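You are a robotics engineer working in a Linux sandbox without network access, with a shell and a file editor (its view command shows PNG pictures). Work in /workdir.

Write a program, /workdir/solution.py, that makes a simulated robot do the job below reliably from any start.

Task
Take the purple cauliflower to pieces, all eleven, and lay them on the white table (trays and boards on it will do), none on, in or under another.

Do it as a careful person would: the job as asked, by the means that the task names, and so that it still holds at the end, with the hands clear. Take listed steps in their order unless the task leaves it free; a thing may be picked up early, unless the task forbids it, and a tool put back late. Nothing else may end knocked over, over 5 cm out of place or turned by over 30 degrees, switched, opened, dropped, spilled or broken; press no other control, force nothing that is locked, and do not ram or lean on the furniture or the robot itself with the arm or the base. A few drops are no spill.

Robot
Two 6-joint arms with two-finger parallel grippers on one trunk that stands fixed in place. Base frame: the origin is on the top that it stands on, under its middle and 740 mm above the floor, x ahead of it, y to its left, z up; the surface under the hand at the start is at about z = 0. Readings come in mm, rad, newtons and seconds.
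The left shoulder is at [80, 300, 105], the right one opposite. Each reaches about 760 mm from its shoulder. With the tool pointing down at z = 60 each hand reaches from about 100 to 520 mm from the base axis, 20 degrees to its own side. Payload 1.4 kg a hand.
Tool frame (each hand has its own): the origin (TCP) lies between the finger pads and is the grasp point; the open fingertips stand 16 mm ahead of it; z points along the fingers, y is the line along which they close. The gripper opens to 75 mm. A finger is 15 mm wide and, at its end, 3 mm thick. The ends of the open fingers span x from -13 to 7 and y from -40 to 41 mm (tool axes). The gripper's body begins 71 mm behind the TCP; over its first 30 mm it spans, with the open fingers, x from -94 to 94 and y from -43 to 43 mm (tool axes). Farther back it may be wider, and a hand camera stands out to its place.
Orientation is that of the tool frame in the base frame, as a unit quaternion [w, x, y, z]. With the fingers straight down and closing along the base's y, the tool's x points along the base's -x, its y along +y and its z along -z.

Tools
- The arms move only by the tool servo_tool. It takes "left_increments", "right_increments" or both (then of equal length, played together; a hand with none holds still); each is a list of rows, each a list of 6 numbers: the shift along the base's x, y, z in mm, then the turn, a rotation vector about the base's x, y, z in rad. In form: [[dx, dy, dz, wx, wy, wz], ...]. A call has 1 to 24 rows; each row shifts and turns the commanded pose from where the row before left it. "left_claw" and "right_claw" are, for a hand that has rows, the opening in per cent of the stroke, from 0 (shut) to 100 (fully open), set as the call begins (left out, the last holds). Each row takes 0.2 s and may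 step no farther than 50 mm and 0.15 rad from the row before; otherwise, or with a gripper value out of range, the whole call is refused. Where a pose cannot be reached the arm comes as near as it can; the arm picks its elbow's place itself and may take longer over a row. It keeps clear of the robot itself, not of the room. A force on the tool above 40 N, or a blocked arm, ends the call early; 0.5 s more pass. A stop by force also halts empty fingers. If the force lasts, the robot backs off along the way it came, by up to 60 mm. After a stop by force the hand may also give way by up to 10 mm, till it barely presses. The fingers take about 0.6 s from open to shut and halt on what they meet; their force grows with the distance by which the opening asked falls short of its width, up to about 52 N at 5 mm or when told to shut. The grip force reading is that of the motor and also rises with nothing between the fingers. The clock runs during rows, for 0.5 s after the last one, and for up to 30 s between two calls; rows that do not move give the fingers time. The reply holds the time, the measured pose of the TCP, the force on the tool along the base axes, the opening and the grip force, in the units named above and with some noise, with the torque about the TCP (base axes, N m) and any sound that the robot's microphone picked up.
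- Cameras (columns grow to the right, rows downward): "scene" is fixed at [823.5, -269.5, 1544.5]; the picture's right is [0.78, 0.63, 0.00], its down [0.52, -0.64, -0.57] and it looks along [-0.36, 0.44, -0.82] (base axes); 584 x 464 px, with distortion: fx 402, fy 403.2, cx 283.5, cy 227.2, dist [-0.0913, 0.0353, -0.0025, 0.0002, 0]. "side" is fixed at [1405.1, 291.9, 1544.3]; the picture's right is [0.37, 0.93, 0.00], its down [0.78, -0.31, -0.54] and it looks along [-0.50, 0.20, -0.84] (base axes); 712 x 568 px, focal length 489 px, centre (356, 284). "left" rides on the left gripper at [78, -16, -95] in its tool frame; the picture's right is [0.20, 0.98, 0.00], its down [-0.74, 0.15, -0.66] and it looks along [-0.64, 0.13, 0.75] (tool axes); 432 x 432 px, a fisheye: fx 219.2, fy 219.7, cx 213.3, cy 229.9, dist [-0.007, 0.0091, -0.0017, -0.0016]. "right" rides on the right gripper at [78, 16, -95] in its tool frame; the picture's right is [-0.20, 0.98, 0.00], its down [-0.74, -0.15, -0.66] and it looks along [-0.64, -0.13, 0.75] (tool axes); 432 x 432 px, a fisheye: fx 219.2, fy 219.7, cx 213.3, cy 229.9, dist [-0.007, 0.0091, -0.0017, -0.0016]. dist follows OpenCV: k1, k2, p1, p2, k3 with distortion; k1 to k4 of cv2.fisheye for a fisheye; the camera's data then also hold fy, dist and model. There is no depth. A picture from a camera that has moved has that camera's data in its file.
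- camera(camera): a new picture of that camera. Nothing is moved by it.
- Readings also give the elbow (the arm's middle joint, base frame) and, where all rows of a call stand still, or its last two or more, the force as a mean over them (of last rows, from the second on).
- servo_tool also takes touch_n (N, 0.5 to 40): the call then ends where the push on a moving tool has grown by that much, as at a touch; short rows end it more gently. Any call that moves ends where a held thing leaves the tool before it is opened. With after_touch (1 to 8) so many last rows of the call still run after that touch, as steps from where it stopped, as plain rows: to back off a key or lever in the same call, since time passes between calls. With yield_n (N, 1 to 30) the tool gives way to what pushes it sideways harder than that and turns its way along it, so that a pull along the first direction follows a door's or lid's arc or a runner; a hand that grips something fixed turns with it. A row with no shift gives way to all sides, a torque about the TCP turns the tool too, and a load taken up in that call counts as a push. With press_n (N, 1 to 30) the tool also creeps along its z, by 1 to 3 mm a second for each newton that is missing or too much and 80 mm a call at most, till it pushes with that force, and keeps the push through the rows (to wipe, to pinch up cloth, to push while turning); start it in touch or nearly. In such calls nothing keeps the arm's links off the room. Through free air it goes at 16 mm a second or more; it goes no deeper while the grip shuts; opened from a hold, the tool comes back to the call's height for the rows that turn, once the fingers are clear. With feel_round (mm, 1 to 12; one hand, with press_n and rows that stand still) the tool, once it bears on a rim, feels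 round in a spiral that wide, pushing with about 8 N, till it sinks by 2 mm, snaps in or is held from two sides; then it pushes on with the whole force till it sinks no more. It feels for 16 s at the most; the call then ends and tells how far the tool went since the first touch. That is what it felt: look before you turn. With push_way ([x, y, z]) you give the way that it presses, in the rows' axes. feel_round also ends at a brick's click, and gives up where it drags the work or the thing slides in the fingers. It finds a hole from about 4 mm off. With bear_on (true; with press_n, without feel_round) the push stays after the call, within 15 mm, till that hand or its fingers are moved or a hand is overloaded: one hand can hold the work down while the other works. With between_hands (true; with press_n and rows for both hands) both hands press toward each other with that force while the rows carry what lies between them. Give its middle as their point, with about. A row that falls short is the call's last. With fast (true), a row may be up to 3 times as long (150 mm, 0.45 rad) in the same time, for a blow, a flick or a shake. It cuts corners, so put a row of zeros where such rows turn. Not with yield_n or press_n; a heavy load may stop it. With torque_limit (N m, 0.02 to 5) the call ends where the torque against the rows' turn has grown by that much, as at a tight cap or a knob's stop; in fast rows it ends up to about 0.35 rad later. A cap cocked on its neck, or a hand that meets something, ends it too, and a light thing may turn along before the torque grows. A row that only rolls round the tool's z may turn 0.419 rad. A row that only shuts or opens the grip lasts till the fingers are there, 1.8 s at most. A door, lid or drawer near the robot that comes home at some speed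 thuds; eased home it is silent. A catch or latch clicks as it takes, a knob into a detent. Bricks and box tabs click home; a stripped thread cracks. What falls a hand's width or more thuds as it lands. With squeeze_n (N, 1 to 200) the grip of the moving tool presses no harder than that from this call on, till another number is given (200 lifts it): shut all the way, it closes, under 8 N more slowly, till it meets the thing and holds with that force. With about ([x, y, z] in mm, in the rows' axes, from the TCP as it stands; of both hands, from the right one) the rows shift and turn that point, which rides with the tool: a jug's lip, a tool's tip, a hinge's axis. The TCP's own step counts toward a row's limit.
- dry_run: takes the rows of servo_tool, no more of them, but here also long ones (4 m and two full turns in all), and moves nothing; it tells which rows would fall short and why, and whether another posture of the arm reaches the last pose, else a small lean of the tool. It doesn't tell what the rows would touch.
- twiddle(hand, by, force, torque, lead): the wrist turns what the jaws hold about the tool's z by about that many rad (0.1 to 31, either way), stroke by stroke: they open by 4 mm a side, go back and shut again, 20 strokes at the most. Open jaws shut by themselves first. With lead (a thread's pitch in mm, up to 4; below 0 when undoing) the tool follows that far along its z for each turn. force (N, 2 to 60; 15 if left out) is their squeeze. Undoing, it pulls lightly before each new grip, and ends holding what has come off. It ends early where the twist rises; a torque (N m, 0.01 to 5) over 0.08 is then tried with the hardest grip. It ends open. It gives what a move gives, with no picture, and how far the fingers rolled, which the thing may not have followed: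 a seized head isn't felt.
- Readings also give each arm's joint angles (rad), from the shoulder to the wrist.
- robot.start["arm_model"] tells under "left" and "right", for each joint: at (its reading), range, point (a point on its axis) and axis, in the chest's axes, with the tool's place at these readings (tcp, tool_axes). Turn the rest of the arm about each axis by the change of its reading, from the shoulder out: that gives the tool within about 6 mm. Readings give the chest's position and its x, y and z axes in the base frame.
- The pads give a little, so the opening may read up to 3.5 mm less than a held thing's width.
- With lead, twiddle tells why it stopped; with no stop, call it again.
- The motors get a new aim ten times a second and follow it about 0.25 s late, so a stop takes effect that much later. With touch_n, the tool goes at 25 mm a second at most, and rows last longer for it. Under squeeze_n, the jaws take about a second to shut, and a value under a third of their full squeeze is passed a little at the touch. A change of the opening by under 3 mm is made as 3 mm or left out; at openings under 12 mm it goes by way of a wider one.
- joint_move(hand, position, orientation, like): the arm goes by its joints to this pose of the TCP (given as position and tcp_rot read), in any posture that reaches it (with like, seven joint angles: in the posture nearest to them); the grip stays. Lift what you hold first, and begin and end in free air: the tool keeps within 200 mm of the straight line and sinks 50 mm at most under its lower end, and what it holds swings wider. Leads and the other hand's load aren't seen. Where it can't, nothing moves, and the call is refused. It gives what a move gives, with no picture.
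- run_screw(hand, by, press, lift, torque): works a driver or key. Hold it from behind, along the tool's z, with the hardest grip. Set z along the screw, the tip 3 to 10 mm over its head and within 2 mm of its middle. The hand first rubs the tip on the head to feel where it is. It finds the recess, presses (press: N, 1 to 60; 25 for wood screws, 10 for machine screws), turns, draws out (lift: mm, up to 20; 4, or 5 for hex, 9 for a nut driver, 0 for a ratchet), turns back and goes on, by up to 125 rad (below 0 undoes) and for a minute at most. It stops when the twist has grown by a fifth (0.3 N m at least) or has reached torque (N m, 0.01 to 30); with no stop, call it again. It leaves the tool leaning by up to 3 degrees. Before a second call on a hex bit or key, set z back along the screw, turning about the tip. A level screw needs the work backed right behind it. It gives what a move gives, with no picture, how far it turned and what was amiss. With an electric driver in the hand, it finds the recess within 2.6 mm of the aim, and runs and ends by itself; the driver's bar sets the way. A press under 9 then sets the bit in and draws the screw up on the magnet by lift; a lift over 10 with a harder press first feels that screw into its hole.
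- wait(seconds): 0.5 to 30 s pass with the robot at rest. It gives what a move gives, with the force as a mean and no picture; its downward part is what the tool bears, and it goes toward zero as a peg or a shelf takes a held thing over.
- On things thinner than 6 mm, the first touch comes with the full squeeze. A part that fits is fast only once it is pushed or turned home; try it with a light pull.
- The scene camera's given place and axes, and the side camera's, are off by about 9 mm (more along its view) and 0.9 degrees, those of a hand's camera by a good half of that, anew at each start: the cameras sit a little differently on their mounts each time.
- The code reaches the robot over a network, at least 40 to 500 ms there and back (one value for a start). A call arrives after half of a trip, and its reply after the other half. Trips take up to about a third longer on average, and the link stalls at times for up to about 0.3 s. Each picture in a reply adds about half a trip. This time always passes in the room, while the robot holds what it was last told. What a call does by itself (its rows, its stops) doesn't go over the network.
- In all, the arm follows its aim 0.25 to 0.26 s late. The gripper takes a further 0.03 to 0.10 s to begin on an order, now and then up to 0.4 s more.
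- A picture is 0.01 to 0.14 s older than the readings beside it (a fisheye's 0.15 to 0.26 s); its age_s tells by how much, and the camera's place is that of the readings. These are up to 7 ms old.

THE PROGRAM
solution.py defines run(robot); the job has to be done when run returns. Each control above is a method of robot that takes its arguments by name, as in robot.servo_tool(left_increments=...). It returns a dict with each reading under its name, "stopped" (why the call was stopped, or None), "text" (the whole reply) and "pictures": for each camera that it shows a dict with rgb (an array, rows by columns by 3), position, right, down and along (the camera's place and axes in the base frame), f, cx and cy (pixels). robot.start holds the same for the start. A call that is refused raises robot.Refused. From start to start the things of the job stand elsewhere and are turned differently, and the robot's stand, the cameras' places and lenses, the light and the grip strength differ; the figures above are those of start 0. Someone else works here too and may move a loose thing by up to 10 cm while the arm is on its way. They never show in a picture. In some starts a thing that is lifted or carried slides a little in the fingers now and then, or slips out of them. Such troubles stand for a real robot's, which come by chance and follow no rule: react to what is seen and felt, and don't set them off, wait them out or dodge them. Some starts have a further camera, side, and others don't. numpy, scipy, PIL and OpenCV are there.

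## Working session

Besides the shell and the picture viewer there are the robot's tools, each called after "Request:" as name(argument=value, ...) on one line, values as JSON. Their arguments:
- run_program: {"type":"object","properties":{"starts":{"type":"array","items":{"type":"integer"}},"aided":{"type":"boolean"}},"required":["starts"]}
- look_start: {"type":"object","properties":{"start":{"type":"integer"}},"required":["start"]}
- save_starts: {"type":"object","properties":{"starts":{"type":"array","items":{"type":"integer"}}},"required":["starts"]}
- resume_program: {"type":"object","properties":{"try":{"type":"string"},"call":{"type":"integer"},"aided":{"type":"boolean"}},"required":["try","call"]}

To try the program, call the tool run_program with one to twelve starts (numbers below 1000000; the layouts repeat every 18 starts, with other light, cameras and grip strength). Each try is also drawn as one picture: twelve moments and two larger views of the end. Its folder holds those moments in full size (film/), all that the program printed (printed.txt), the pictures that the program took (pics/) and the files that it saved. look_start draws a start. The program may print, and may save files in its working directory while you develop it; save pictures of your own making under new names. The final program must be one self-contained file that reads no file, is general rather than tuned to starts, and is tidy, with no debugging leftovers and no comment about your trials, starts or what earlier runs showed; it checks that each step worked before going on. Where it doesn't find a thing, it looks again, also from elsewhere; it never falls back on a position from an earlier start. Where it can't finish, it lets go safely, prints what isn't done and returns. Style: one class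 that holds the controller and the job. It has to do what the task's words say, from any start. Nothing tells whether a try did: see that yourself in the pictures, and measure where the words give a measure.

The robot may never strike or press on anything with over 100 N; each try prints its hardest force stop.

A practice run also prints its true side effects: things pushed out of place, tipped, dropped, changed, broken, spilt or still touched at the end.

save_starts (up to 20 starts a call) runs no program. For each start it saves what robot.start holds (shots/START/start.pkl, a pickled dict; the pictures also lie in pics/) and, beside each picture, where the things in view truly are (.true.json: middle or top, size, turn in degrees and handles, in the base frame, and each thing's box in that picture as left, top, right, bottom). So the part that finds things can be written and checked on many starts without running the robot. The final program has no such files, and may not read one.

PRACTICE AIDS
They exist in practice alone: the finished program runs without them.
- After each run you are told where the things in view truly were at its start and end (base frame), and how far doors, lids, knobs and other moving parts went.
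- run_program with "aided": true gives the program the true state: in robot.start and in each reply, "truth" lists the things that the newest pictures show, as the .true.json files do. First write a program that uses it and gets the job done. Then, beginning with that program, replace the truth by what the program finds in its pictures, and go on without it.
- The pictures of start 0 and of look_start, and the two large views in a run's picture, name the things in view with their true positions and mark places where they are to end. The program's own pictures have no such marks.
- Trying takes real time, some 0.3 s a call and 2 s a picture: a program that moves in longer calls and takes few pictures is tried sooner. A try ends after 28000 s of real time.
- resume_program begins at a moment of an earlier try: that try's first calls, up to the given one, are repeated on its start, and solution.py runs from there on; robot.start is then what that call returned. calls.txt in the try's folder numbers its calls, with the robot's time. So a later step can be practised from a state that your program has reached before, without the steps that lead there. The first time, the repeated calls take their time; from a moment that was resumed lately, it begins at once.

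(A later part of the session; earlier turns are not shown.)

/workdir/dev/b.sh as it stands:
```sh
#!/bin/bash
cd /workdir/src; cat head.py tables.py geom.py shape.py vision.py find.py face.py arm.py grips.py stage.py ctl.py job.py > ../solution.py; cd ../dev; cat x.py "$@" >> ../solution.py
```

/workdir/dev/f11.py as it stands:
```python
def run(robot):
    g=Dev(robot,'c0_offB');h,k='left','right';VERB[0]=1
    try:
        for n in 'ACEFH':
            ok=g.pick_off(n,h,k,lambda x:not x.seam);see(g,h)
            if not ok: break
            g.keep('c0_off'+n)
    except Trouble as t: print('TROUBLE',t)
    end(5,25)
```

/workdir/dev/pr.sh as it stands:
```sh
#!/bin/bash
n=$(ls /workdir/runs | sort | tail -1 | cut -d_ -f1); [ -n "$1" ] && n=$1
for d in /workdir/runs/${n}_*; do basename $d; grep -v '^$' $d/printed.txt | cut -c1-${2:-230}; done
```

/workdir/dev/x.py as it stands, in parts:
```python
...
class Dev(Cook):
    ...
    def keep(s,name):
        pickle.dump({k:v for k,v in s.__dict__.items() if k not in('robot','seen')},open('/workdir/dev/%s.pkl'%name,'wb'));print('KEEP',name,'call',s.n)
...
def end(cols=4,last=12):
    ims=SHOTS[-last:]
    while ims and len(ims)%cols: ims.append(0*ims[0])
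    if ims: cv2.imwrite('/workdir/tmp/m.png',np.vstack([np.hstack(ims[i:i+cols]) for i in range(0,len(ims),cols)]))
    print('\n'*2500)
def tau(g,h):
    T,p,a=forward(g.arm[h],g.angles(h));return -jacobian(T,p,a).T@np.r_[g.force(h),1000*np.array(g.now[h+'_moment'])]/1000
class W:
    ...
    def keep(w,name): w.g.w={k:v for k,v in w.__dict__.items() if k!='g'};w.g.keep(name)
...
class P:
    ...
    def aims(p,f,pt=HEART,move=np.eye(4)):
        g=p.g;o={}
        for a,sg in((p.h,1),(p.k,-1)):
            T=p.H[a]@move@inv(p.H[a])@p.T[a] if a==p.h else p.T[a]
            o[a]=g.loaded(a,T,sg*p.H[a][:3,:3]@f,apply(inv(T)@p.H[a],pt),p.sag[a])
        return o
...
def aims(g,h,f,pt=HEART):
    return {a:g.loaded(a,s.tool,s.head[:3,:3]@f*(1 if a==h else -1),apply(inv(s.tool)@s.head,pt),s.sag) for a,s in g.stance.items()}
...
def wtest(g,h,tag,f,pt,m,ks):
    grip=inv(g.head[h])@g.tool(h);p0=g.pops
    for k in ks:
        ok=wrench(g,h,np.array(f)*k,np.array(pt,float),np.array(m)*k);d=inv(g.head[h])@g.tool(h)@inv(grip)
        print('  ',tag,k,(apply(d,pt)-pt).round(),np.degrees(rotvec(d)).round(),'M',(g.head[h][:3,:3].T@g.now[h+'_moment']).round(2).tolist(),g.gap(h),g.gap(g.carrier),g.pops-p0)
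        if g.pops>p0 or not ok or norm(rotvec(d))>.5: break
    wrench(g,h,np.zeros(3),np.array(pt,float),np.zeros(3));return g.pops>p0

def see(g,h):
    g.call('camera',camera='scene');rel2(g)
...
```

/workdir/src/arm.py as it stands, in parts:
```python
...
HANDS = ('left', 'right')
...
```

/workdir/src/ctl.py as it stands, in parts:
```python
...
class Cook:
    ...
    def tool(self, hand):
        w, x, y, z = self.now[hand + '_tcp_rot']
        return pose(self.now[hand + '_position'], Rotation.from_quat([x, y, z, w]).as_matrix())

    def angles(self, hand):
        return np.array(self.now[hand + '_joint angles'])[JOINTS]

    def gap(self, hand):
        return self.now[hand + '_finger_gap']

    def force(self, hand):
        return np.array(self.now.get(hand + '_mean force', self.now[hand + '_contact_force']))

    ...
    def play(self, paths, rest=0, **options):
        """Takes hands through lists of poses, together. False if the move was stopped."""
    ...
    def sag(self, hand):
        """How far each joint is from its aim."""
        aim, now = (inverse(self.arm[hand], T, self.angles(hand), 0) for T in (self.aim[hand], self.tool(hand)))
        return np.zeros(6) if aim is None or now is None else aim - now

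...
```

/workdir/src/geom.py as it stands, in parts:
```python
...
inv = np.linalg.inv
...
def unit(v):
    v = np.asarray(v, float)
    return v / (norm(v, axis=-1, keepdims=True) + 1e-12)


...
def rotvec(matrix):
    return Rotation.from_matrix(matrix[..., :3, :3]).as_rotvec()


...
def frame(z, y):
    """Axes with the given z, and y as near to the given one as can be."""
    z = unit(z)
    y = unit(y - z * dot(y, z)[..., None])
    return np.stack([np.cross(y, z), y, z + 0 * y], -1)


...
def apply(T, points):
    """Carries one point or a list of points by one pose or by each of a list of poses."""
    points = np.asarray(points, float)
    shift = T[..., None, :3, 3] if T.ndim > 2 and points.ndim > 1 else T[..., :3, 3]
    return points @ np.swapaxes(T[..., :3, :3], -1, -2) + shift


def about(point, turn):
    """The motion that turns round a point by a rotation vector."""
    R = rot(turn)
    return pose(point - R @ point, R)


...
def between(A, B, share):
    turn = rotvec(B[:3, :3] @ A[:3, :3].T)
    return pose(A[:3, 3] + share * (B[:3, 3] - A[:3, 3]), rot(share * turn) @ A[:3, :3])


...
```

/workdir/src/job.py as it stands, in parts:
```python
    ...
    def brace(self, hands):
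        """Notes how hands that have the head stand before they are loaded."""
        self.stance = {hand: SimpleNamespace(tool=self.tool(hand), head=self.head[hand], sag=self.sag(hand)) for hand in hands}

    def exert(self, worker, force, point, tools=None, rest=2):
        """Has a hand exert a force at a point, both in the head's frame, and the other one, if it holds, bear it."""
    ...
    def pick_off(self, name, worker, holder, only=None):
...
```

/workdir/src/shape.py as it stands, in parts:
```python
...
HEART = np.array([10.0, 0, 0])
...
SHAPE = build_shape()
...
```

```bash
cd /workdir; cat > dev/f12.py <<'E'
def run(robot):
    g=Dev(robot,'c0_preA');h,k='left','right';VERB[0]=0
    g.brace(HANDS);u=SHAPE.axis['A'];p0=g.pops;print(g.angles(k).round(2).tolist(),g.sag(k).round(2).tolist())
    for F in(14,22,26,29,31,32,33,34,35,36,37):
        ok=g.exert(h,F*u,HEART)
        print(F,g.pops-p0,(g.head[h][:3,:3].T@g.force(h)).round(),(g.head[k][:3,:3].T@g.force(k)).round(),g.sag(k).round(2).tolist(),g.sag(h).round(2).tolist(),tau(g,k).round(1).tolist())
        if g.pops>p0 or not ok: break
    end()
E
dev/b.sh f12.py
```

```text
(no output)
```

Request:
resume_program(try="090_start0", call=193)

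```text
start 0: the program ran to its end; ended at 307 s after 10 calls; force stops 0; side effects: cf core is still touched; floret p1 is still touched; picture: runs/091_start0/film.png
truly, at the start (base frame, mm): white table top [468.0, -45.0, 0.0], turned 0.0 degrees; purple cauliflower middle [436.0, 103.0, 31.0], turned 4.0 degrees; purple floret middle [498.0, 108.0, 30.0], turned 4.0 degrees; purple floret middle [487.0, 105.0, 55.0], turned 4.0 degrees; purple floret middle [488.0, 82.0, 33.0], turned 4.0 degrees; purple floret middle [461.0, 104.0, 71.0], turned 4.0 degrees; purple floret middle [467.0, 81.0, 56.0], turned 4.0 degrees; purple floret middle [464.0, 65.0, 32.0], turned 4.0 degrees; purple floret middle [435.0, 95.0, 67.0], turned 4.0 degrees; purple floret middle [438.0, 69.0, 38.0], turned 4.0 degrees; purple floret middle [417.0, 98.0, 55.0], turned 4.0 degrees; purple floret middle [419.0, 80.0, 35.0], turned 4.0 degrees; yellow parts board middle [458.0, 87.0, 6.0], turned -176.0 degrees
truly, at the end (base frame, mm): white table top [468.0, -45.0, 0.0], turned 0.0 degrees; purple cauliflower middle [454.0, 88.0, 113.0], turned -158.0 degrees; purple floret middle [397.0, 65.0, 121.0], turned -158.0 degrees; purple floret middle [302.0, 254.0, 14.0], turned 66.0 degrees; purple floret middle [398.0, 91.0, 111.0], turned -158.0 degrees; purple floret middle [387.0, 297.0, 27.0], turned -97.0 degrees; purple floret middle [417.0, 109.0, 129.0], turned -158.0 degrees; purple floret middle [416.0, 112.0, 101.0], turned -158.0 degrees; purple floret middle [511.0, 262.0, 26.0], turned -98.0 degrees; purple floret middle [441.0, 119.0, 104.0], turned -158.0 degrees; purple floret middle [470.0, 108.0, 129.0], turned -158.0 degrees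; purple floret middle [463.0, 114.0, 103.0], turned -158.0 degrees; yellow parts board middle [458.0, 87.0, 6.0], turned -176.0 degrees
```

```bash
cd /workdir; dev/pr.sh
```

```text
091_start0
[0.48, 0.77, 1.15, 0.65, 0.52, 0.61] [0.0, 0.01, -0.03, -0.0, -0.05, 0.01]
14 0 [-11.   1.  -2.] [15. -3.  1.] [-0.04, 0.02, -0.04, -0.18, 0.11, -0.02] [0.03, -0.01, -0.01, 0.0, 0.02, -0.01] [-4.2, 0.6, -2.4, -2.2, 1.6, -0.3]
22 0 [-18.   2.  -4.] [21. -4.  3.] [-0.07, 0.03, -0.05, -0.28, 0.21, -0.04] [0.06, -0.02, -0.01, 0.01, 0.04, -0.01] [-6.3, 1.4, -2.9, -3.0, 2.5, -0.5]
26 0 [-20.   3.  -5.] [21. -4.  5.] [-0.08, 0.04, -0.05, -0.33, 0.26, -0.05] [0.07, -0.02, -0.01, 0.01, 0.05, -0.01] [-6.4, 2.0, -2.6, -3.1, 2.7, -0.6]
29 0 [-23.   4.  -5.] [26. -5.  5.] [-0.1, 0.04, -0.06, -0.37, 0.3, -0.06] [0.08, -0.03, -0.0, 0.01, 0.05, -0.01] [-7.9, 2.2, -3.3, -3.7, 3.2, -0.7]
31 0 [-25.   4.  -6.] [26. -5.  6.] [-0.1, 0.04, -0.06, -0.39, 0.32, -0.06] [0.09, -0.03, -0.0, 0.02, 0.06, -0.01] [-8.1, 2.8, -3.0, -3.6, 3.4, -0.7]
32 0 [-25.   4.  -6.] [27. -4.  6.] [-0.11, 0.04, -0.06, -0.4, 0.33, -0.06] [0.09, -0.03, -0.0, 0.02, 0.06, -0.01] [-8.2, 2.7, -3.2, -3.8, 3.5, -0.8]
33 0 [-26.   4.  -6.] [27. -5.  6.] [-0.11, 0.04, -0.06, -0.42, 0.35, -0.07] [0.09, -0.03, -0.0, 0.01, 0.06, -0.01] [-8.2, 2.6, -3.3, -3.8, 3.4, -0.8]
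34 0 [-27.   5.  -6.] [27. -5.  7.] [-0.11, 0.05, -0.06, -0.42, 0.36, -0.07] [0.1, -0.03, 0.0, 0.01, 0.06, -0.01] [-8.4, 2.8, -3.1, -3.7, 3.5, -0.8]
35 0 [-27.   5.  -6.] [29. -5.  6.] [-0.12, 0.05, -0.06, -0.44, 0.37, -0.07] [0.1, -0.03, 0.0, 0.01, 0.06, -0.01] [-8.9, 2.7, -3.6, -4.1, 3.7, -0.8]
STOP stopped in row 4 (right hand): the arm was blocked; the commanded pose is now the measured
36 0 [-28.   5.  -6.] [29. -5.  7.] [0.0, 0.0, 0.0, 0.0, 0.0, 0.0] [0.0, 0.0, 0.0, 0.0, 0.0, 0.0] [-9.2, 3.4, -3.0, -3.7, 3.7, -0.4]
```

```bash
cd /workdir; cat > dev/f12.py <<'E'
def run(robot):
    g=Dev(robot,'c0_preA');h,k='left','right';VERB[0]=0
    g.brace(HANDS);u=SHAPE.axis['A'];p0=g.pops
    def rep(t): print(t,g.pops-p0,(g.head[h][:3,:3].T@g.force(h)).round(),(g.head[k][:3,:3].T@g.force(k)).round(),g.sag(k).round(2).tolist(),g.gap(h),g.gap(k));return g.pops>p0
    for F in(14,22,28,32): g.exert(h,F*u,HEART)
    rep('pre');A=g.aim[h];H=g.stance[h].head;c=apply(A@inv(g.stance[h].tool)@H,HEART+30*u);R=frame(H[:3,:3]@u,Z)
    for amp in(0.05,0.1):
        g.play({h:[about(c,R@[amp*np.cos(a),amp*np.sin(a),0])@A for a in np.arange(0,6.3,.785)]+[A]},1)
        if rep('rock%.2f'%amp): return end()
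    g.play({h:[about(c,R@[0,0,a])@A for a in(.07,.14,.07,0,-.07,-.14,-.07,0)]},1)
    if rep('twist'): return end()
    B=dict(g.aim)
    for F in(36,39,42,45):
        P=aims(g,h,F*u);n=2 if F>39 else 1
        ok=g.play({a:[between(B[a],P[a],.5)]*(n-1)+[P[a],P[a]]+[between(B[a],P[a],.5)]*(n-1)+[B[a]] for a in HANDS},1)
        if rep(F) or not ok: break
    end()
E
dev/b.sh f12.py
```

```text
(no output)
```

Request:
resume_program(try="090_start0", call=193)

```text
start 0: the program ran to its end; ended at 312 s after 11 calls; force stops 1, the hardest at 40 N; side effects: cf core is still touched; floret p1 is still touched; picture: runs/092_start0/film.png
truly, at the start (base frame, mm): white table top [468.0, -45.0, 0.0], turned 0.0 degrees; purple cauliflower middle [436.0, 103.0, 31.0], turned 4.0 degrees; purple floret middle [498.0, 108.0, 30.0], turned 4.0 degrees; purple floret middle [487.0, 105.0, 55.0], turned 4.0 degrees; purple floret middle [488.0, 82.0, 33.0], turned 4.0 degrees; purple floret middle [461.0, 104.0, 71.0], turned 4.0 degrees; purple floret middle [467.0, 81.0, 56.0], turned 4.0 degrees; purple floret middle [464.0, 65.0, 32.0], turned 4.0 degrees; purple floret middle [435.0, 95.0, 67.0], turned 4.0 degrees; purple floret middle [438.0, 69.0, 38.0], turned 4.0 degrees; purple floret middle [417.0, 98.0, 55.0], turned 4.0 degrees; purple floret middle [419.0, 80.0, 35.0], turned 4.0 degrees; yellow parts board middle [458.0, 87.0, 6.0], turned -176.0 degrees
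truly, at the end (base frame, mm): white table top [468.0, -45.0, 0.0], turned 0.0 degrees; purple cauliflower middle [465.0, 87.0, 111.0], turned -164.0 degrees; purple floret middle [406.0, 69.0, 117.0], turned -164.0 degrees; purple floret middle [302.0, 254.0, 14.0], turned 66.0 degrees; purple floret middle [410.0, 96.0, 108.0], turned -165.0 degrees; purple floret middle [387.0, 297.0, 27.0], turned -97.0 degrees; purple floret middle [431.0, 111.0, 126.0], turned -164.0 degrees; purple floret middle [431.0, 115.0, 98.0], turned -164.0 degrees; purple floret middle [511.0, 262.0, 26.0], turned -98.0 degrees; purple floret middle [457.0, 119.0, 103.0], turned -164.0 degrees; purple floret middle [483.0, 105.0, 128.0], turned -164.0 degrees; purple floret middle [477.0, 112.0, 102.0], turned -164.0 degrees; yellow parts board middle [458.0, 87.0, 6.0], turned -176.0 degrees
```

```bash
cd /workdir; dev/pr.sh
```

```text
092_start0
pre 0 [-25.   4.  -6.] [28. -5.  6.] [-0.11, 0.04, -0.06, -0.4, 0.33, -0.07] 26.9 36.6
rock0.05 0 [-24.   2.  -6.] [26. -3.  6.] [-0.1, 0.04, -0.06, -0.38, 0.33, -0.06] 26.2 36.3
rock0.10 0 [-26.   3.  -7.] [28. -4.  5.] [-0.1, 0.04, -0.06, -0.36, 0.33, -0.05] 26.0 36.6
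twist 0 [-26.   4.  -9.] [27. -4.  6.] [-0.1, 0.04, -0.06, -0.35, 0.33, -0.05] 26.2 36.6
36 0 [-25.   4.  -9.] [26. -3.  7.] [-0.1, 0.03, -0.06, -0.35, 0.33, -0.05] 26.2 36.6
39 0 [-26.   4.  -8.] [24. -3.  7.] [-0.1, 0.03, -0.05, -0.36, 0.33, -0.05] 26.2 36.6
42 0 [-26.   4.  -8.] [26. -5.  6.] [-0.1, 0.03, -0.05, -0.36, 0.33, -0.05] 26.2 36.6
STOP stopped in row 5 (right hand): the force on the tool passed its limit at 40 N (the reading
45 0 [-3.  0. -2.] [ 2. -1. -0.] [0.0, 0.0, 0.0, 0.0, 0.0, 0.0] 26.2 36.6
```

```bash
cd /workdir; cat > dev/f12.py <<'E'
def run(robot):
    g=Dev(robot,'c0_preA');h,k='left','right';VERB[0]=0
    g.brace(HANDS);u=SHAPE.axis['A'];p0=g.pops;c=HEART+38*u;R=frame(u,Z)
    def rep(t): print(t,g.pops-p0,(g.head[h][:3,:3].T@g.force(h)).round(),(g.head[k][:3,:3].T@g.force(k)).round(),g.sag(k).round(2).tolist(),g.gap(h),g.gap(k));return g.pops>p0
    for F in(14,22,28): g.exert(h,F*u,c)
    for a in np.arange(0,6.2,.785)+1.57:
        f=30*u+R@[np.cos(a),np.sin(a),0]*11;ok=g.exert(h,f,c)
        if rep(unit(f).round(2).tolist()): break
        if not ok: g.brace(HANDS);g.exert(h,15*u,c)
    end()
E
dev/b.sh f12.py; grep -h -v '^$' runs/06[2-8]_start0/printed.txt | grep tilt | cut -c1-150 | head -50
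```

```text
tilt tips [ 34.8 -33.5  58.5] [32.5 -0.7 69.5] z [-0.12, 0.31, -0.94] g31.7/5 F [-2. -2. 12.] a0.71 heard: pop
    tilt 3 z33 C[-1, -1, 0]/-5 F[-1, 1, 0]/-4 H[0, 0, 0]/-3
    tilt 2 z32 C[-2, -2, -1]/-7 F[-2, 0, 0]/-6 H[-1, -1, 0]/-4
    tilt 9 z36 C[-2, -3, -1]/-8 F[-2, -1, 0]/-6 H[-1, 0, 1]/-3
    tilt 60 z46 C[0, 0, 0]/-3 F[-2, 0, 1]/-2
    tilt 61 z47 C[1, 0, 0]/-3 F[-2, 0, 0]/-2 H[-2, 0, 1]/-1
    tilt 61 z61 C[0, 1, 0]/-4 F[-2, -1, 0]/-3 H[-1, 0, 1]/-2
```

Request:
resume_program(try="090_start0", call=193)

```text
start 0: the program ran to its end; ended at 308 s after 11 calls; force stops 0; side effects: cf core is still touched; floret p1 is still touched; floret p5 is still touched; picture: runs/093_start0/film.png
truly, at the start (base frame, mm): white table top [468.0, -45.0, 0.0], turned 0.0 degrees; purple cauliflower middle [436.0, 103.0, 31.0], turned 4.0 degrees; purple floret middle [498.0, 108.0, 30.0], turned 4.0 degrees; purple floret middle [487.0, 105.0, 55.0], turned 4.0 degrees; purple floret middle [488.0, 82.0, 33.0], turned 4.0 degrees; purple floret middle [461.0, 104.0, 71.0], turned 4.0 degrees; purple floret middle [467.0, 81.0, 56.0], turned 4.0 degrees; purple floret middle [464.0, 65.0, 32.0], turned 4.0 degrees; purple floret middle [435.0, 95.0, 67.0], turned 4.0 degrees; purple floret middle [438.0, 69.0, 38.0], turned 4.0 degrees; purple floret middle [417.0, 98.0, 55.0], turned 4.0 degrees; purple floret middle [419.0, 80.0, 35.0], turned 4.0 degrees; yellow parts board middle [458.0, 87.0, 6.0], turned -176.0 degrees
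truly, at the end (base frame, mm): white table top [468.0, -45.0, 0.0], turned 0.0 degrees; purple cauliflower middle [458.0, 89.0, 113.0], turned -161.0 degrees; purple floret middle [400.0, 69.0, 122.0], turned -161.0 degrees; purple floret middle [302.0, 254.0, 14.0], turned 66.0 degrees; purple floret middle [403.0, 95.0, 113.0], turned -161.0 degrees; purple floret middle [387.0, 297.0, 27.0], turned -97.0 degrees; purple floret middle [423.0, 111.0, 130.0], turned -161.0 degrees; purple floret middle [421.0, 115.0, 102.0], turned -161.0 degrees; purple floret middle [511.0, 262.0, 26.0], turned -98.0 degrees; purple floret middle [447.0, 121.0, 105.0], turned -161.0 degrees; purple floret middle [475.0, 108.0, 130.0], turned -161.0 degrees; purple floret middle [468.0, 115.0, 104.0], turned -161.0 degrees; yellow parts board middle [458.0, 87.0, 6.0], turned -176.0 degrees
```

```bash
cd /workdir; dev/pr.sh
```

```text
093_start0
[0.8, -0.2, 0.56] 0 [-21.   2. -15.] [23. -3. 15.] [-0.11, 0.09, -0.02, -0.3, 0.42, -0.13] 26.5 36.6
[0.76, -0.45, 0.47] 0 [-20.   8. -12.] [23. -9. 11.] [-0.14, 0.05, -0.03, -0.29, 0.37, -0.11] 26.2 36.6
[0.8, -0.56, 0.23] 0 [-21.  11.  -6.] [ 22. -11.   5.] [-0.14, 0.01, -0.06, -0.33, 0.28, -0.05] 26.0 36.6
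[0.88, -0.48, -0.0] 0 [-25.  10.  -1.] [25. -8.  3.] [-0.12, -0.02, -0.08, -0.39, 0.2, 0.01] 26.2 36.6
[0.96, -0.25, -0.1] 0 [-28.   3.   2.] [27. -2.  0.] [-0.08, -0.02, -0.08, -0.43, 0.19, 0.04] 26.2 36.6
[1.0, -0.0, -0.01] 0 [-29.  -2.  -1.] [27.  3.  1.] [-0.06, 0.01, -0.07, -0.43, 0.25, 0.02] 26.2 36.6
[0.97, 0.11, 0.23] 0 [-26.  -5.  -7.] [25.  5.  7.] [-0.05, 0.06, -0.04, -0.39, 0.34, -0.03] 26.0 36.6
[0.88, 0.03, 0.47] 0 [-23.  -5. -12.] [22.  4. 12.] [-0.07, 0.09, -0.02, -0.33, 0.41, -0.1] 26.2 36.6
```

```bash
cd /workdir; sed -i "s/for n in 'ACEFH'/for n in 'CEFH'/" dev/f11.py; dev/b.sh f11.py
```

```text
(no output)
```

Request:
resume_program(try="087_start0", call=174, aided=true)

```text
start 0: the program ran to its end; ended at 396 s after 86 calls; force stops 0; side effects: cf core is still touched; floret p6 is still touched; picture: runs/094_start0/film.png
truly, at the start (base frame, mm): white table top [468.0, -45.0, 0.0], turned 0.0 degrees; purple cauliflower middle [436.0, 103.0, 31.0], turned 4.0 degrees; purple floret middle [498.0, 108.0, 30.0], turned 4.0 degrees; purple floret middle [487.0, 105.0, 55.0], turned 4.0 degrees; purple floret middle [488.0, 82.0, 33.0], turned 4.0 degrees; purple floret middle [461.0, 104.0, 71.0], turned 4.0 degrees; purple floret middle [467.0, 81.0, 56.0], turned 4.0 degrees; purple floret middle [464.0, 65.0, 32.0], turned 4.0 degrees; purple floret middle [435.0, 95.0, 67.0], turned 4.0 degrees; purple floret middle [438.0, 69.0, 38.0], turned 4.0 degrees; purple floret middle [417.0, 98.0, 55.0], turned 4.0 degrees; purple floret middle [419.0, 80.0, 35.0], turned 4.0 degrees; yellow parts board middle [458.0, 87.0, 6.0], turned -176.0 degrees
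truly, at the end (base frame, mm): white table top [468.0, -45.0, 0.0], turned 0.0 degrees; purple cauliflower middle [283.0, -25.0, 158.0], turned 177.0 degrees; purple floret middle [241.0, -23.0, 202.0], turned 177.0 degrees; purple floret middle [302.0, 254.0, 14.0], turned 66.0 degrees; purple floret middle [261.0, 135.0, 26.0], turned 134.0 degrees; purple floret middle [387.0, 297.0, 27.0], turned -97.0 degrees; purple floret middle [495.0, 131.0, 28.0], turned -117.0 degrees; purple floret middle [259.0, 14.0, 166.0], turned 177.0 degrees; purple floret middle [511.0, 262.0, 26.0], turned -98.0 degrees; purple floret middle [282.0, 10.0, 152.0], turned 177.0 degrees; purple floret middle [312.0, -15.0, 157.0], turned 177.0 degrees; purple floret middle [294.0, -4.0, 140.0], turned 177.0 degrees; yellow parts board middle [458.0, 87.0, 6.0], turned -176.0 degrees
```

```bash
cd /workdir; dev/pr.sh
```

```text
094_start0
C cost 7.4 fault 2.4 seam 0 gap 61 [305. -14. 219.] z [-0.83, 0.54, -0.13] y [0.01, -0.22, -0.98]
    see l 0.69 [ -4.  12. -18.] [ 2. -2. -0.]
    see l 0.55 [ 0. -1.  2.] [ 1. -1.  1.]
    see l 0.54 [-1.  0. -1.] [0. 0. 0.]
took tips [ 55.2 -25.4  35. ] [ 54.4 -32.    0.2] z [-0.84, 0.54, -0.08] g32.4/23 F [ 1. -1. -0.] a0.52 
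   F 22 [83.  2. 48.] 6 7 32.0 36.6 0
hold tips [ 16.3 -17.   -0.9] [ 17.8 -18.6  38.6] z [-0.23, -0.97, -0.03] g36.6/42 F [ 5. -4.  1.] a0.56 
STOP stopped in row 8 (left hand): the force on the tool changed by as much as was asked; the c
lay [254. 137.] low -3 gap 31.7 F [0. 0. 1.]
     
KEEP c0_offC call 203
E cost 5.0 fault 0.6 seam 0 gap 61 [291.  22. 214.] z [-0.31, 0.63, -0.72] y [-0.83, 0.19, 0.52]
    see l 0.63 [ 4. -4.  1.] [-2.  3. -0.]
    see l 0.58 [ 2. -0.  1.] [-0.  0. -0.]
    see l 0.51 [ 0. -0.  0.] [0. 0. 0.]
took tips [ 38.9 -38.1  29.5] [ 11.1 -31.2  46.6] z [-0.3, 0.6, -0.74] g30.4/25 F [ 1. -1.  1.] a0.58 
   F 35 [ 89. -21.  93.] 2 3 30.4 36.6 1
hold tips [ 17.2 -15.3  -0.5] [ 19.1 -17.3  39. ] z [-0.23, -0.97, -0.04] g36.6/42 F [ 2. -1.  2.] a0.38 heard: pop
lay [508. 140.] low 8 gap 30.4 F [ 0. -0.  2.]
     K[1, 0, 1]
KEEP c0_offE call 233
F cost 3.6 fault 0.7 seam 0 gap 60 [260. -45. 175.] z [-0.32, 0.92, -0.25] y [-0.38, -0.36, -0.85]
    see l 0.58 [-5.  2.  2.] [-2. -1.  3.]
    see l 0.56 [ 2. -0.  0.] [ 1. -0. -0.]
    see l 0.53 [ 1.  0. -0.] [ 0. -0. -1.]
took tips [ 38.1 -49.4  24.3] [ 24.1 -62.5  -6.6] z [-0.32, 0.92, -0.25] g33.4/24 F [ 1. -1.  1.] a0.42 
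   F 41 [ 4. -6.  3.] 31 30 33.4 36.6 0
     
```

```bash
cd /workdir; cat >> dev/x.py <<'E'
def upto(g,name,h,k,state,only=lambda x:not x.seam):
    "go as far as the grip and keep the state"
    class Stop(Exception): pass
    def pull(*a): raise Stop
    g.pull=pull
    try: g.pick_off(name,h,k,only)
    except Stop: pass
    del g.pull;g.keep(state)
E
cat > dev/f12.py <<'E'
def run(robot):
    g=Dev(robot,'c0_offE');h,k='left','right';VERB[0]=0
    upto(g,'F',h,k,'c0_preF')
    g.brace(HANDS);u=SHAPE.axis['F'];p0=g.pops;r0=inv(g.head[h])@g.tool(h)
    def rep(t):
        d=inv(g.head[h])@g.tool(h)@inv(r0);w=apply(d,HEART+60*u)-HEART-60*u
        print(t,g.pops-p0,'%.1f %.1f'%(-(g.head[h][:3,:3].T@g.force(h))@u,(g.head[k][:3,:3].T@g.force(k))@u),'stretch %.1f'%(w@u),(g.head[h][:3,:3].T@g.force(h)).round(),(g.head[h][:3,:3].T@g.now[h+'_moment']).round(2).tolist(),g.gap(h),g.gap(k));return g.pops>p0
    for F in(10,20,30,40,30,20,10,0,20,30,40,44,47,50,53):
        ok=g.exert(h,F*u,HEART,rest=3)
        if rep(F) or not ok: break
    end()
E
dev/b.sh f12.py
```

```text
(no output)
```

Request:
resume_program(try="094_start0", call=233)

```text
start 0: the program ran to its end; ended at 408 s after 31 calls; force stops 0; side effects: cf core is still touched; picture: runs/095_start0/film.png
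truly, at the start (base frame, mm): white table top [468.0, -45.0, 0.0], turned 0.0 degrees; purple cauliflower middle [436.0, 103.0, 31.0], turned 4.0 degrees; purple floret middle [498.0, 108.0, 30.0], turned 4.0 degrees; purple floret middle [487.0, 105.0, 55.0], turned 4.0 degrees; purple floret middle [488.0, 82.0, 33.0], turned 4.0 degrees; purple floret middle [461.0, 104.0, 71.0], turned 4.0 degrees; purple floret middle [467.0, 81.0, 56.0], turned 4.0 degrees; purple floret middle [464.0, 65.0, 32.0], turned 4.0 degrees; purple floret middle [435.0, 95.0, 67.0], turned 4.0 degrees; purple floret middle [438.0, 69.0, 38.0], turned 4.0 degrees; purple floret middle [417.0, 98.0, 55.0], turned 4.0 degrees; purple floret middle [419.0, 80.0, 35.0], turned 4.0 degrees; yellow parts board middle [458.0, 87.0, 6.0], turned -176.0 degrees
truly, at the end (base frame, mm): white table top [468.0, -45.0, 0.0], turned 0.0 degrees; purple cauliflower middle [289.0, -8.0, 118.0], turned 137.0 degrees; purple floret middle [275.0, 4.0, 178.0], turned 137.0 degrees; purple floret middle [302.0, 254.0, 14.0], turned 66.0 degrees; purple floret middle [261.0, 135.0, 26.0], turned 134.0 degrees; purple floret middle [387.0, 297.0, 27.0], turned -97.0 degrees; purple floret middle [495.0, 131.0, 28.0], turned -117.0 degrees; purple floret middle [289.0, 36.0, 136.0], turned 137.0 degrees; purple floret middle [511.0, 262.0, 26.0], turned -98.0 degrees; purple floret middle [299.0, 25.0, 113.0], turned 137.0 degrees; purple floret middle [316.0, -10.0, 104.0], turned 137.0 degrees; purple floret middle [298.0, 10.0, 97.0], turned 137.0 degrees; yellow parts board middle [458.0, 87.0, 6.0], turned -176.0 degrees
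```

```bash
cd /workdir; dev/pr.sh
```

```text
095_start0
F cost 3.8 fault 1.0 seam 0 gap 62 [274. -23. 151.] z [-0.58, 0.8, -0.15] y [-0.35, -0.41, -0.84]
took tips [ 27.9 -47.5  26.5] [ 15.5 -61.9  -3.4] z [-0.58, 0.8, -0.15] g32.4/22 F [ 0. -1. -1.] a0.40 
KEEP c0_preF call 249
10 0 6.2 6.8 stretch 2.6 [-1.  6. -2.] [0.0, -0.03, 0.02] 32.4 36.6
20 0 13.9 14.5 stretch 4.1 [-2. 13. -4.] [-0.04, -0.04, -0.02] 32.4 36.6
30 0 22.7 22.7 stretch 6.1 [-2. 22. -5.] [-0.09, -0.11, -0.0] 32.4 36.6
40 0 29.2 29.1 stretch 10.0 [-3. 28. -7.] [-0.18, -0.14, -0.03] 32.2 36.3
30 0 22.6 22.6 stretch 8.4 [-3. 22. -5.] [-0.07, -0.14, -0.1] 32.2 36.3
20 0 14.7 14.8 stretch 6.7 [-2. 14. -3.] [-0.05, -0.09, -0.08] 32.0 36.3
10 0 6.7 7.0 stretch 5.0 [-1.  7. -1.] [-0.01, -0.1, -0.05] 32.0 36.3
0 0 -1.3 -0.4 stretch 2.4 [ 1. -1.  0.] [0.0, -0.12, 0.04] 32.0 36.3
20 0 14.0 14.2 stretch 7.0 [-1. 14. -3.] [-0.04, -0.15, -0.04] 32.2 36.3
30 0 21.9 22.6 stretch 8.7 [-2. 21. -5.] [-0.06, -0.14, -0.05] 32.2 36.3
40 0 29.6 29.5 stretch 10.0 [-3. 29. -7.] [-0.05, -0.18, -0.07] 32.2 36.3
44 0 27.3 27.0 stretch 22.3 [-4. 27. -5.] [-0.02, -0.19, -0.09] 29.4 33.4
47 0 29.0 29.5 stretch 22.9 [-4. 28. -6.] [0.02, -0.16, -0.11] 29.4 33.4
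50 0 30.8 30.0 stretch 23.7 [-4. 30. -6.] [0.02, -0.22, -0.15] 29.4 33.1
53 0 29.6 29.2 stretch 27.8 [-4. 29. -5.] [0.06, -0.23, -0.2] 29.2 33.1
```

```bash
cd /workdir; cat > dev/f12.py <<'E'
def run(robot):
    g=Dev(robot,'c0_preF');h,k='left','right';VERB[0]=0
    g.brace(HANDS);u=SHAPE.axis['F'];c=HEART+38*u
    G=inv(g.head[h])@g.tool(h);y=unit(G[:3,1]-u*(G[:3,1]@u));x=np.cross(y,u);print(x,y)
    for m,t in((x,'mx+'),(-x,'mx-'),(u,'tw+'),(-u,'tw-'),(y,'my+'),(-y,'my-')):
        if wtest(g,h,t,[0,0,0],c,m*1000,[0.5,0.9,1.3,1.7]): break
    see(g,h)
    end()
E
dev/b.sh f12.py
```

```text
(no output)
```

Request:
resume_program(try="095_start0", call=249, aided=true)

```text
start 0: the program ran to its end; ended at 426 s after 31 calls; force stops 0; side effects: cf core is still touched; floret p6 is still touched; picture: runs/096_start0/film.png
truly, at the start (base frame, mm): white table top [468.0, -45.0, 0.0], turned 0.0 degrees; purple cauliflower middle [436.0, 103.0, 31.0], turned 4.0 degrees; purple floret middle [498.0, 108.0, 30.0], turned 4.0 degrees; purple floret middle [487.0, 105.0, 55.0], turned 4.0 degrees; purple floret middle [488.0, 82.0, 33.0], turned 4.0 degrees; purple floret middle [461.0, 104.0, 71.0], turned 4.0 degrees; purple floret middle [467.0, 81.0, 56.0], turned 4.0 degrees; purple floret middle [464.0, 65.0, 32.0], turned 4.0 degrees; purple floret middle [435.0, 95.0, 67.0], turned 4.0 degrees; purple floret middle [438.0, 69.0, 38.0], turned 4.0 degrees; purple floret middle [417.0, 98.0, 55.0], turned 4.0 degrees; purple floret middle [419.0, 80.0, 35.0], turned 4.0 degrees; yellow parts board middle [458.0, 87.0, 6.0], turned -176.0 degrees
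truly, at the end (base frame, mm): white table top [468.0, -45.0, 0.0], turned 0.0 degrees; purple cauliflower middle [307.0, -2.0, 126.0], turned 139.0 degrees; purple floret middle [286.0, 14.0, 182.0], turned 139.0 degrees; purple floret middle [302.0, 254.0, 14.0], turned 66.0 degrees; purple floret middle [387.0, 297.0, 27.0], turned -97.0 degrees; purple floret middle [495.0, 131.0, 28.0], turned -117.0 degrees; purple floret middle [295.0, 42.0, 136.0], turned 139.0 degrees; purple floret middle [511.0, 262.0, 26.0], turned -98.0 degrees; purple floret middle [309.0, 31.0, 116.0], turned 139.0 degrees; purple floret middle [334.0, 1.0, 113.0], turned 139.0 degrees; purple floret middle [313.0, 14.0, 102.0], turned 139.0 degrees; yellow parts board middle [458.0, 87.0, 6.0], turned -176.0 degrees
```

```bash
cd /workdir; dev/pr.sh
```

```text
096_start0
[-0.9 -0.1  0.4] [-0.4 -0.3 -0.9]
   mx+ 0.5 [-0.  1. -0.] [-0. -0.  0.] M [0.02, -0.01, -0.01] 32.4 36.6 0
   mx+ 0.9 [-0.  1.  0.] [-1. -0.  0.] M [0.13, -0.01, -0.04] 32.4 36.6 0
   mx+ 1.3 [ 0.  2. -1.] [-1. -1. -0.] M [0.26, -0.0, -0.12] 32.2 36.6 0
   mx+ 1.7 [ 1.  1. -1.] [-3. -2. -1.] M [0.32, -0.09, -0.2] 32.2 36.6 0
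   mx- 0.5 [-1. -0.  2.] [2. 0. 0.] M [-0.16, -0.07, 0.11] 32.0 36.6 0
   mx- 0.9 [-1. -0.  3.] [2. 0. 1.] M [-0.2, -0.08, 0.19] 31.7 36.6 0
   mx- 1.3 [-2. -0.  4.] [4. 0. 1.] M [-0.12, -0.15, 0.15] 31.7 36.6 0
   mx- 1.7 [-2. -0.  5.] [ 6. -0.  0.] M [-0.12, -0.14, 0.15] 31.5 36.6 0
   tw+ 0.5 [ 0. -1. -1.] [-0. -2. -0.] M [0.18, 0.13, -0.13] 30.8 36.6 0
   tw+ 0.9 [ 0. -1. -1.] [-1. -5.  0.] M [0.11, 0.3, -0.18] 30.6 36.6 0
   tw+ 1.3 [ 1. -2. -2.] [-0. -9.  1.] M [0.03, 0.43, -0.16] 30.1 36.6 0
   tw+ 1.7 [ 1. -3. -1.] [  0. -11.   2.] M [0.15, 0.6, -0.31] 30.1 36.6 0
   tw- 0.5 [-1.  0. -0.] [-1.  4. -0.] M [0.28, -0.78, 0.23] 30.1 36.6 0
   tw- 0.9 [-1.  0.  1.] [-1.  7. -1.] M [0.41, -0.93, 0.16] 30.6 36.6 0
   tw- 1.3 [-2.  1.  1.] [-2. 10. -2.] M [0.38, -1.13, 0.26] 30.6 36.6 0
   tw- 1.7 [-4.  1.  3.] [-3. 15. -3.] M [0.42, -1.24, 0.41] 31.1 36.6 0
   my+ 0.5 [ 1.  1. -1.] [-1. -3. -1.] M [0.02, 0.01, 0.19] 30.6 36.3 0
   my+ 0.9 [ 3.  0. -2.] [-3. -6. -4.] M [-0.01, 0.03, 0.29] 30.4 36.6 0
   my+ 1.3 [ 4. -1. -3.] [-5. -8. -6.] M [0.04, 0.02, 0.26] 30.1 36.3 0
   my+ 1.7 [ 6. -2. -4.] [ -7. -11.  -9.] M [-0.02, 0.03, 0.35] 29.9 36.3 0
   my- 0.5 [-3. -0.  2.] [3. 2. 3.] M [0.05, -0.26, -0.17] 29.9 36.3 0
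   my- 0.9 [-4.  0.  3.] [4. 4. 6.] M [0.02, -0.27, -0.21] 29.9 36.3 0
   my- 1.3 [-6.  0.  4.] [6. 5. 8.] M [0.06, -0.28, -0.23] 29.9 36.3 0
   my- 1.7 [-6. -0.  6.] [ 8.  6. 10.] M [-0.01, -0.29, -0.22] 29.9 36.3 0
     
```

```bash
cd /workdir; cat >> dev/x.py <<'E'
def bend(g,h,tag,c,w,angs,f=np.zeros(3)):
    "turn the two hands against each other about c (in M)"
    grip=inv(g.head[h])@g.tool(h);p0=g.pops;A=aims(g,h,f)
    for a in list(angs)+[0]:
        ok=g.play({x:[about(apply(s.head,c),s.head[:3,:3]@w*a*(1 if x==h else -1)*.5)@A[x]] for x,s in g.stance.items()},2);d=inv(g.head[h])@g.tool(h)@inv(grip)
        R=g.head[h][:3,:3].T;F=R@g.force(h);M=R@g.now[h+'_moment']+np.cross(apply(inv(g.head[h]),g.tool(h)[:3,3])-c,F)/1000
        if a or g.pops>p0: print('  ',tag,a,(apply(d,c)-c).round(),np.degrees(rotvec(d)).round(),'F',F.round(),'M',M.round(2).tolist(),g.gap(h),g.gap(g.carrier),g.pops-p0)
        if g.pops>p0: return True
        if not ok: g.brace(HANDS);return False
E
cat > dev/f12.py <<'E'
def run(robot):
    g=Dev(robot,'c0_preF');h,k='left','right';VERB[0]=0
    g.brace(HANDS);u=SHAPE.axis['F'];c=HEART+30*u
    G=inv(g.head[h])@g.tool(h);y=unit(G[:3,1]-u*(G[:3,1]@u));x=np.cross(y,u);print(x,y)
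    for m,t in((x,'mx+'),(-x,'mx-'),(u,'tw+'),(y,'my+')):
        if bend(g,h,t,c,m,[.3,.5,.7,.9]): break
    see(g,h)
    end()
E
dev/b.sh f12.py
```

```text
(no output)
```

Request:
resume_program(try="095_start0", call=249, aided=true)

```text
start 0: the program ran to its end; ended at 409 s after 21 calls; force stops 0; side effects: floret p6 is still touched; picture: runs/097_start0/film.png
truly, at the start (base frame, mm): white table top [468.0, -45.0, 0.0], turned 0.0 degrees; purple cauliflower middle [436.0, 103.0, 31.0], turned 4.0 degrees; purple floret middle [498.0, 108.0, 30.0], turned 4.0 degrees; purple floret middle [487.0, 105.0, 55.0], turned 4.0 degrees; purple floret middle [488.0, 82.0, 33.0], turned 4.0 degrees; purple floret middle [461.0, 104.0, 71.0], turned 4.0 degrees; purple floret middle [467.0, 81.0, 56.0], turned 4.0 degrees; purple floret middle [464.0, 65.0, 32.0], turned 4.0 degrees; purple floret middle [435.0, 95.0, 67.0], turned 4.0 degrees; purple floret middle [438.0, 69.0, 38.0], turned 4.0 degrees; purple floret middle [417.0, 98.0, 55.0], turned 4.0 degrees; purple floret middle [419.0, 80.0, 35.0], turned 4.0 degrees; yellow parts board middle [458.0, 87.0, 6.0], turned -176.0 degrees
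truly, at the end (base frame, mm): white table top [468.0, -45.0, 0.0], turned 0.0 degrees; purple cauliflower middle [290.0, 17.0, 116.0], turned 129.0 degrees; purple floret middle [279.0, 29.0, 175.0], turned 129.0 degrees; purple floret middle [302.0, 254.0, 14.0], turned 66.0 degrees; purple floret middle [261.0, 135.0, 26.0], turned 134.0 degrees; purple floret middle [387.0, 297.0, 27.0], turned -97.0 degrees; purple floret middle [495.0, 131.0, 28.0], turned -117.0 degrees; purple floret middle [305.0, 56.0, 136.0], turned 129.0 degrees; purple floret middle [511.0, 262.0, 26.0], turned -98.0 degrees; purple floret middle [311.0, 45.0, 112.0], turned 129.0 degrees; purple floret middle [314.0, 7.0, 101.0], turned 129.0 degrees; purple floret middle [305.0, 32.0, 95.0], turned 129.0 degrees; yellow parts board middle [458.0, 87.0, 6.0], turned -176.0 degrees
```

```bash
cd /workdir; dev/pr.sh
```

```text
097_start0
[-0.9 -0.1  0.4] [-0.4 -0.3 -0.9]
   mx+ 0.3 [-0. -1. -6.] [-11.  -8.   5.] F [ 1. -0. -3.] M [0.99, -0.13, -0.17] 31.1 36.3 0
   mx+ 0.5 [ 4. -5. -3.] [-22.  -8.  11.] F [ 2. -4. -1.] M [0.71, -0.06, -0.09] 31.3 35.2 0
   mx+ 0.7 [ 8. -7.  1.] [-32.  -8.  17.] F [ 3. -5.  0.] M [0.85, -0.02, -0.16] 31.3 33.1 0
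   mx+ 0.9 [10. -6.  3.] [-39. -11.  21.] F [ 3. -5.  2.] M [1.38, -0.08, -0.33] 31.3 33.8 0
   mx- 0.3 [-4.  1.  5.] [ 6. -1. -7.] F [ 0. -0.  6.] M [-1.19, -0.28, 0.27] 29.7 33.1 0
   mx- 0.5 [-5.  2.  5.] [ 7. -1. -8.] F [-1. -0.  5.] M [-1.18, -0.31, 0.26] 29.7 33.1 0
   mx- 0.7 [-5.  1.  6.] [ 7. -1. -8.] F [-1.  2.  7.] M [-1.31, -0.32, 0.28] 29.7 33.4 0
   mx- 0.9 [-5.  1.  6.] [ 7. -1. -8.] F [-1.  3.  5.] M [-1.06, -0.29, 0.21] 29.7 33.4 0
STOP stopped in row 5 (right hand): the held thing left the tool; the commanded pose is now the
   tw+ 0.3 [-9. -6. -5.] [  3. -12.   4.] F [-1. -1. -1.] M [0.06, 0.05, -0.01] 29.2 0.0 0
   tw+ 0.5 [-10. -10.  -9.] [  5. -23.   8.] F [-1. -1. -2.] M [0.1, 0.05, 0.01] 29.2 0.0 0
   tw+ 0.7 [ -8.  -9. -12.] [  8. -34.  11.] F [-0. -1. -2.] M [0.1, -0.0, 0.06] 29.2 0.0 0
   tw+ 0.9 [ -8.  -9. -13.] [ 10. -45.  14.] F [-0. -1. -2.] M [0.1, -0.0, 0.11] 29.2 0.0 0
   my+ 0.3 [-2.  1. -0.] [ -6.  -2. -15.] F [-1.  0. -0.] M [-0.02, 0.04, 0.05] 29.2 0.0 0
   my+ 0.5 [-1. -2. -3.] [-10.  -6. -25.] F [-1. -0. -1.] M [0.05, -0.01, 0.07] 29.2 0.0 0
   my+ 0.7 [-6. -6. -7.] [-12. -10. -28.] F [-2. -1. -1.] M [0.1, -0.04, 0.09] 29.2 0.0 0
   my+ 0.9 [-4. -6. -8.] [-14. -13. -33.] F [ 0. -2. -2.] M [0.1, -0.08, 0.15] 29.2 0.0 0
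     K[1, 0, 2]
```

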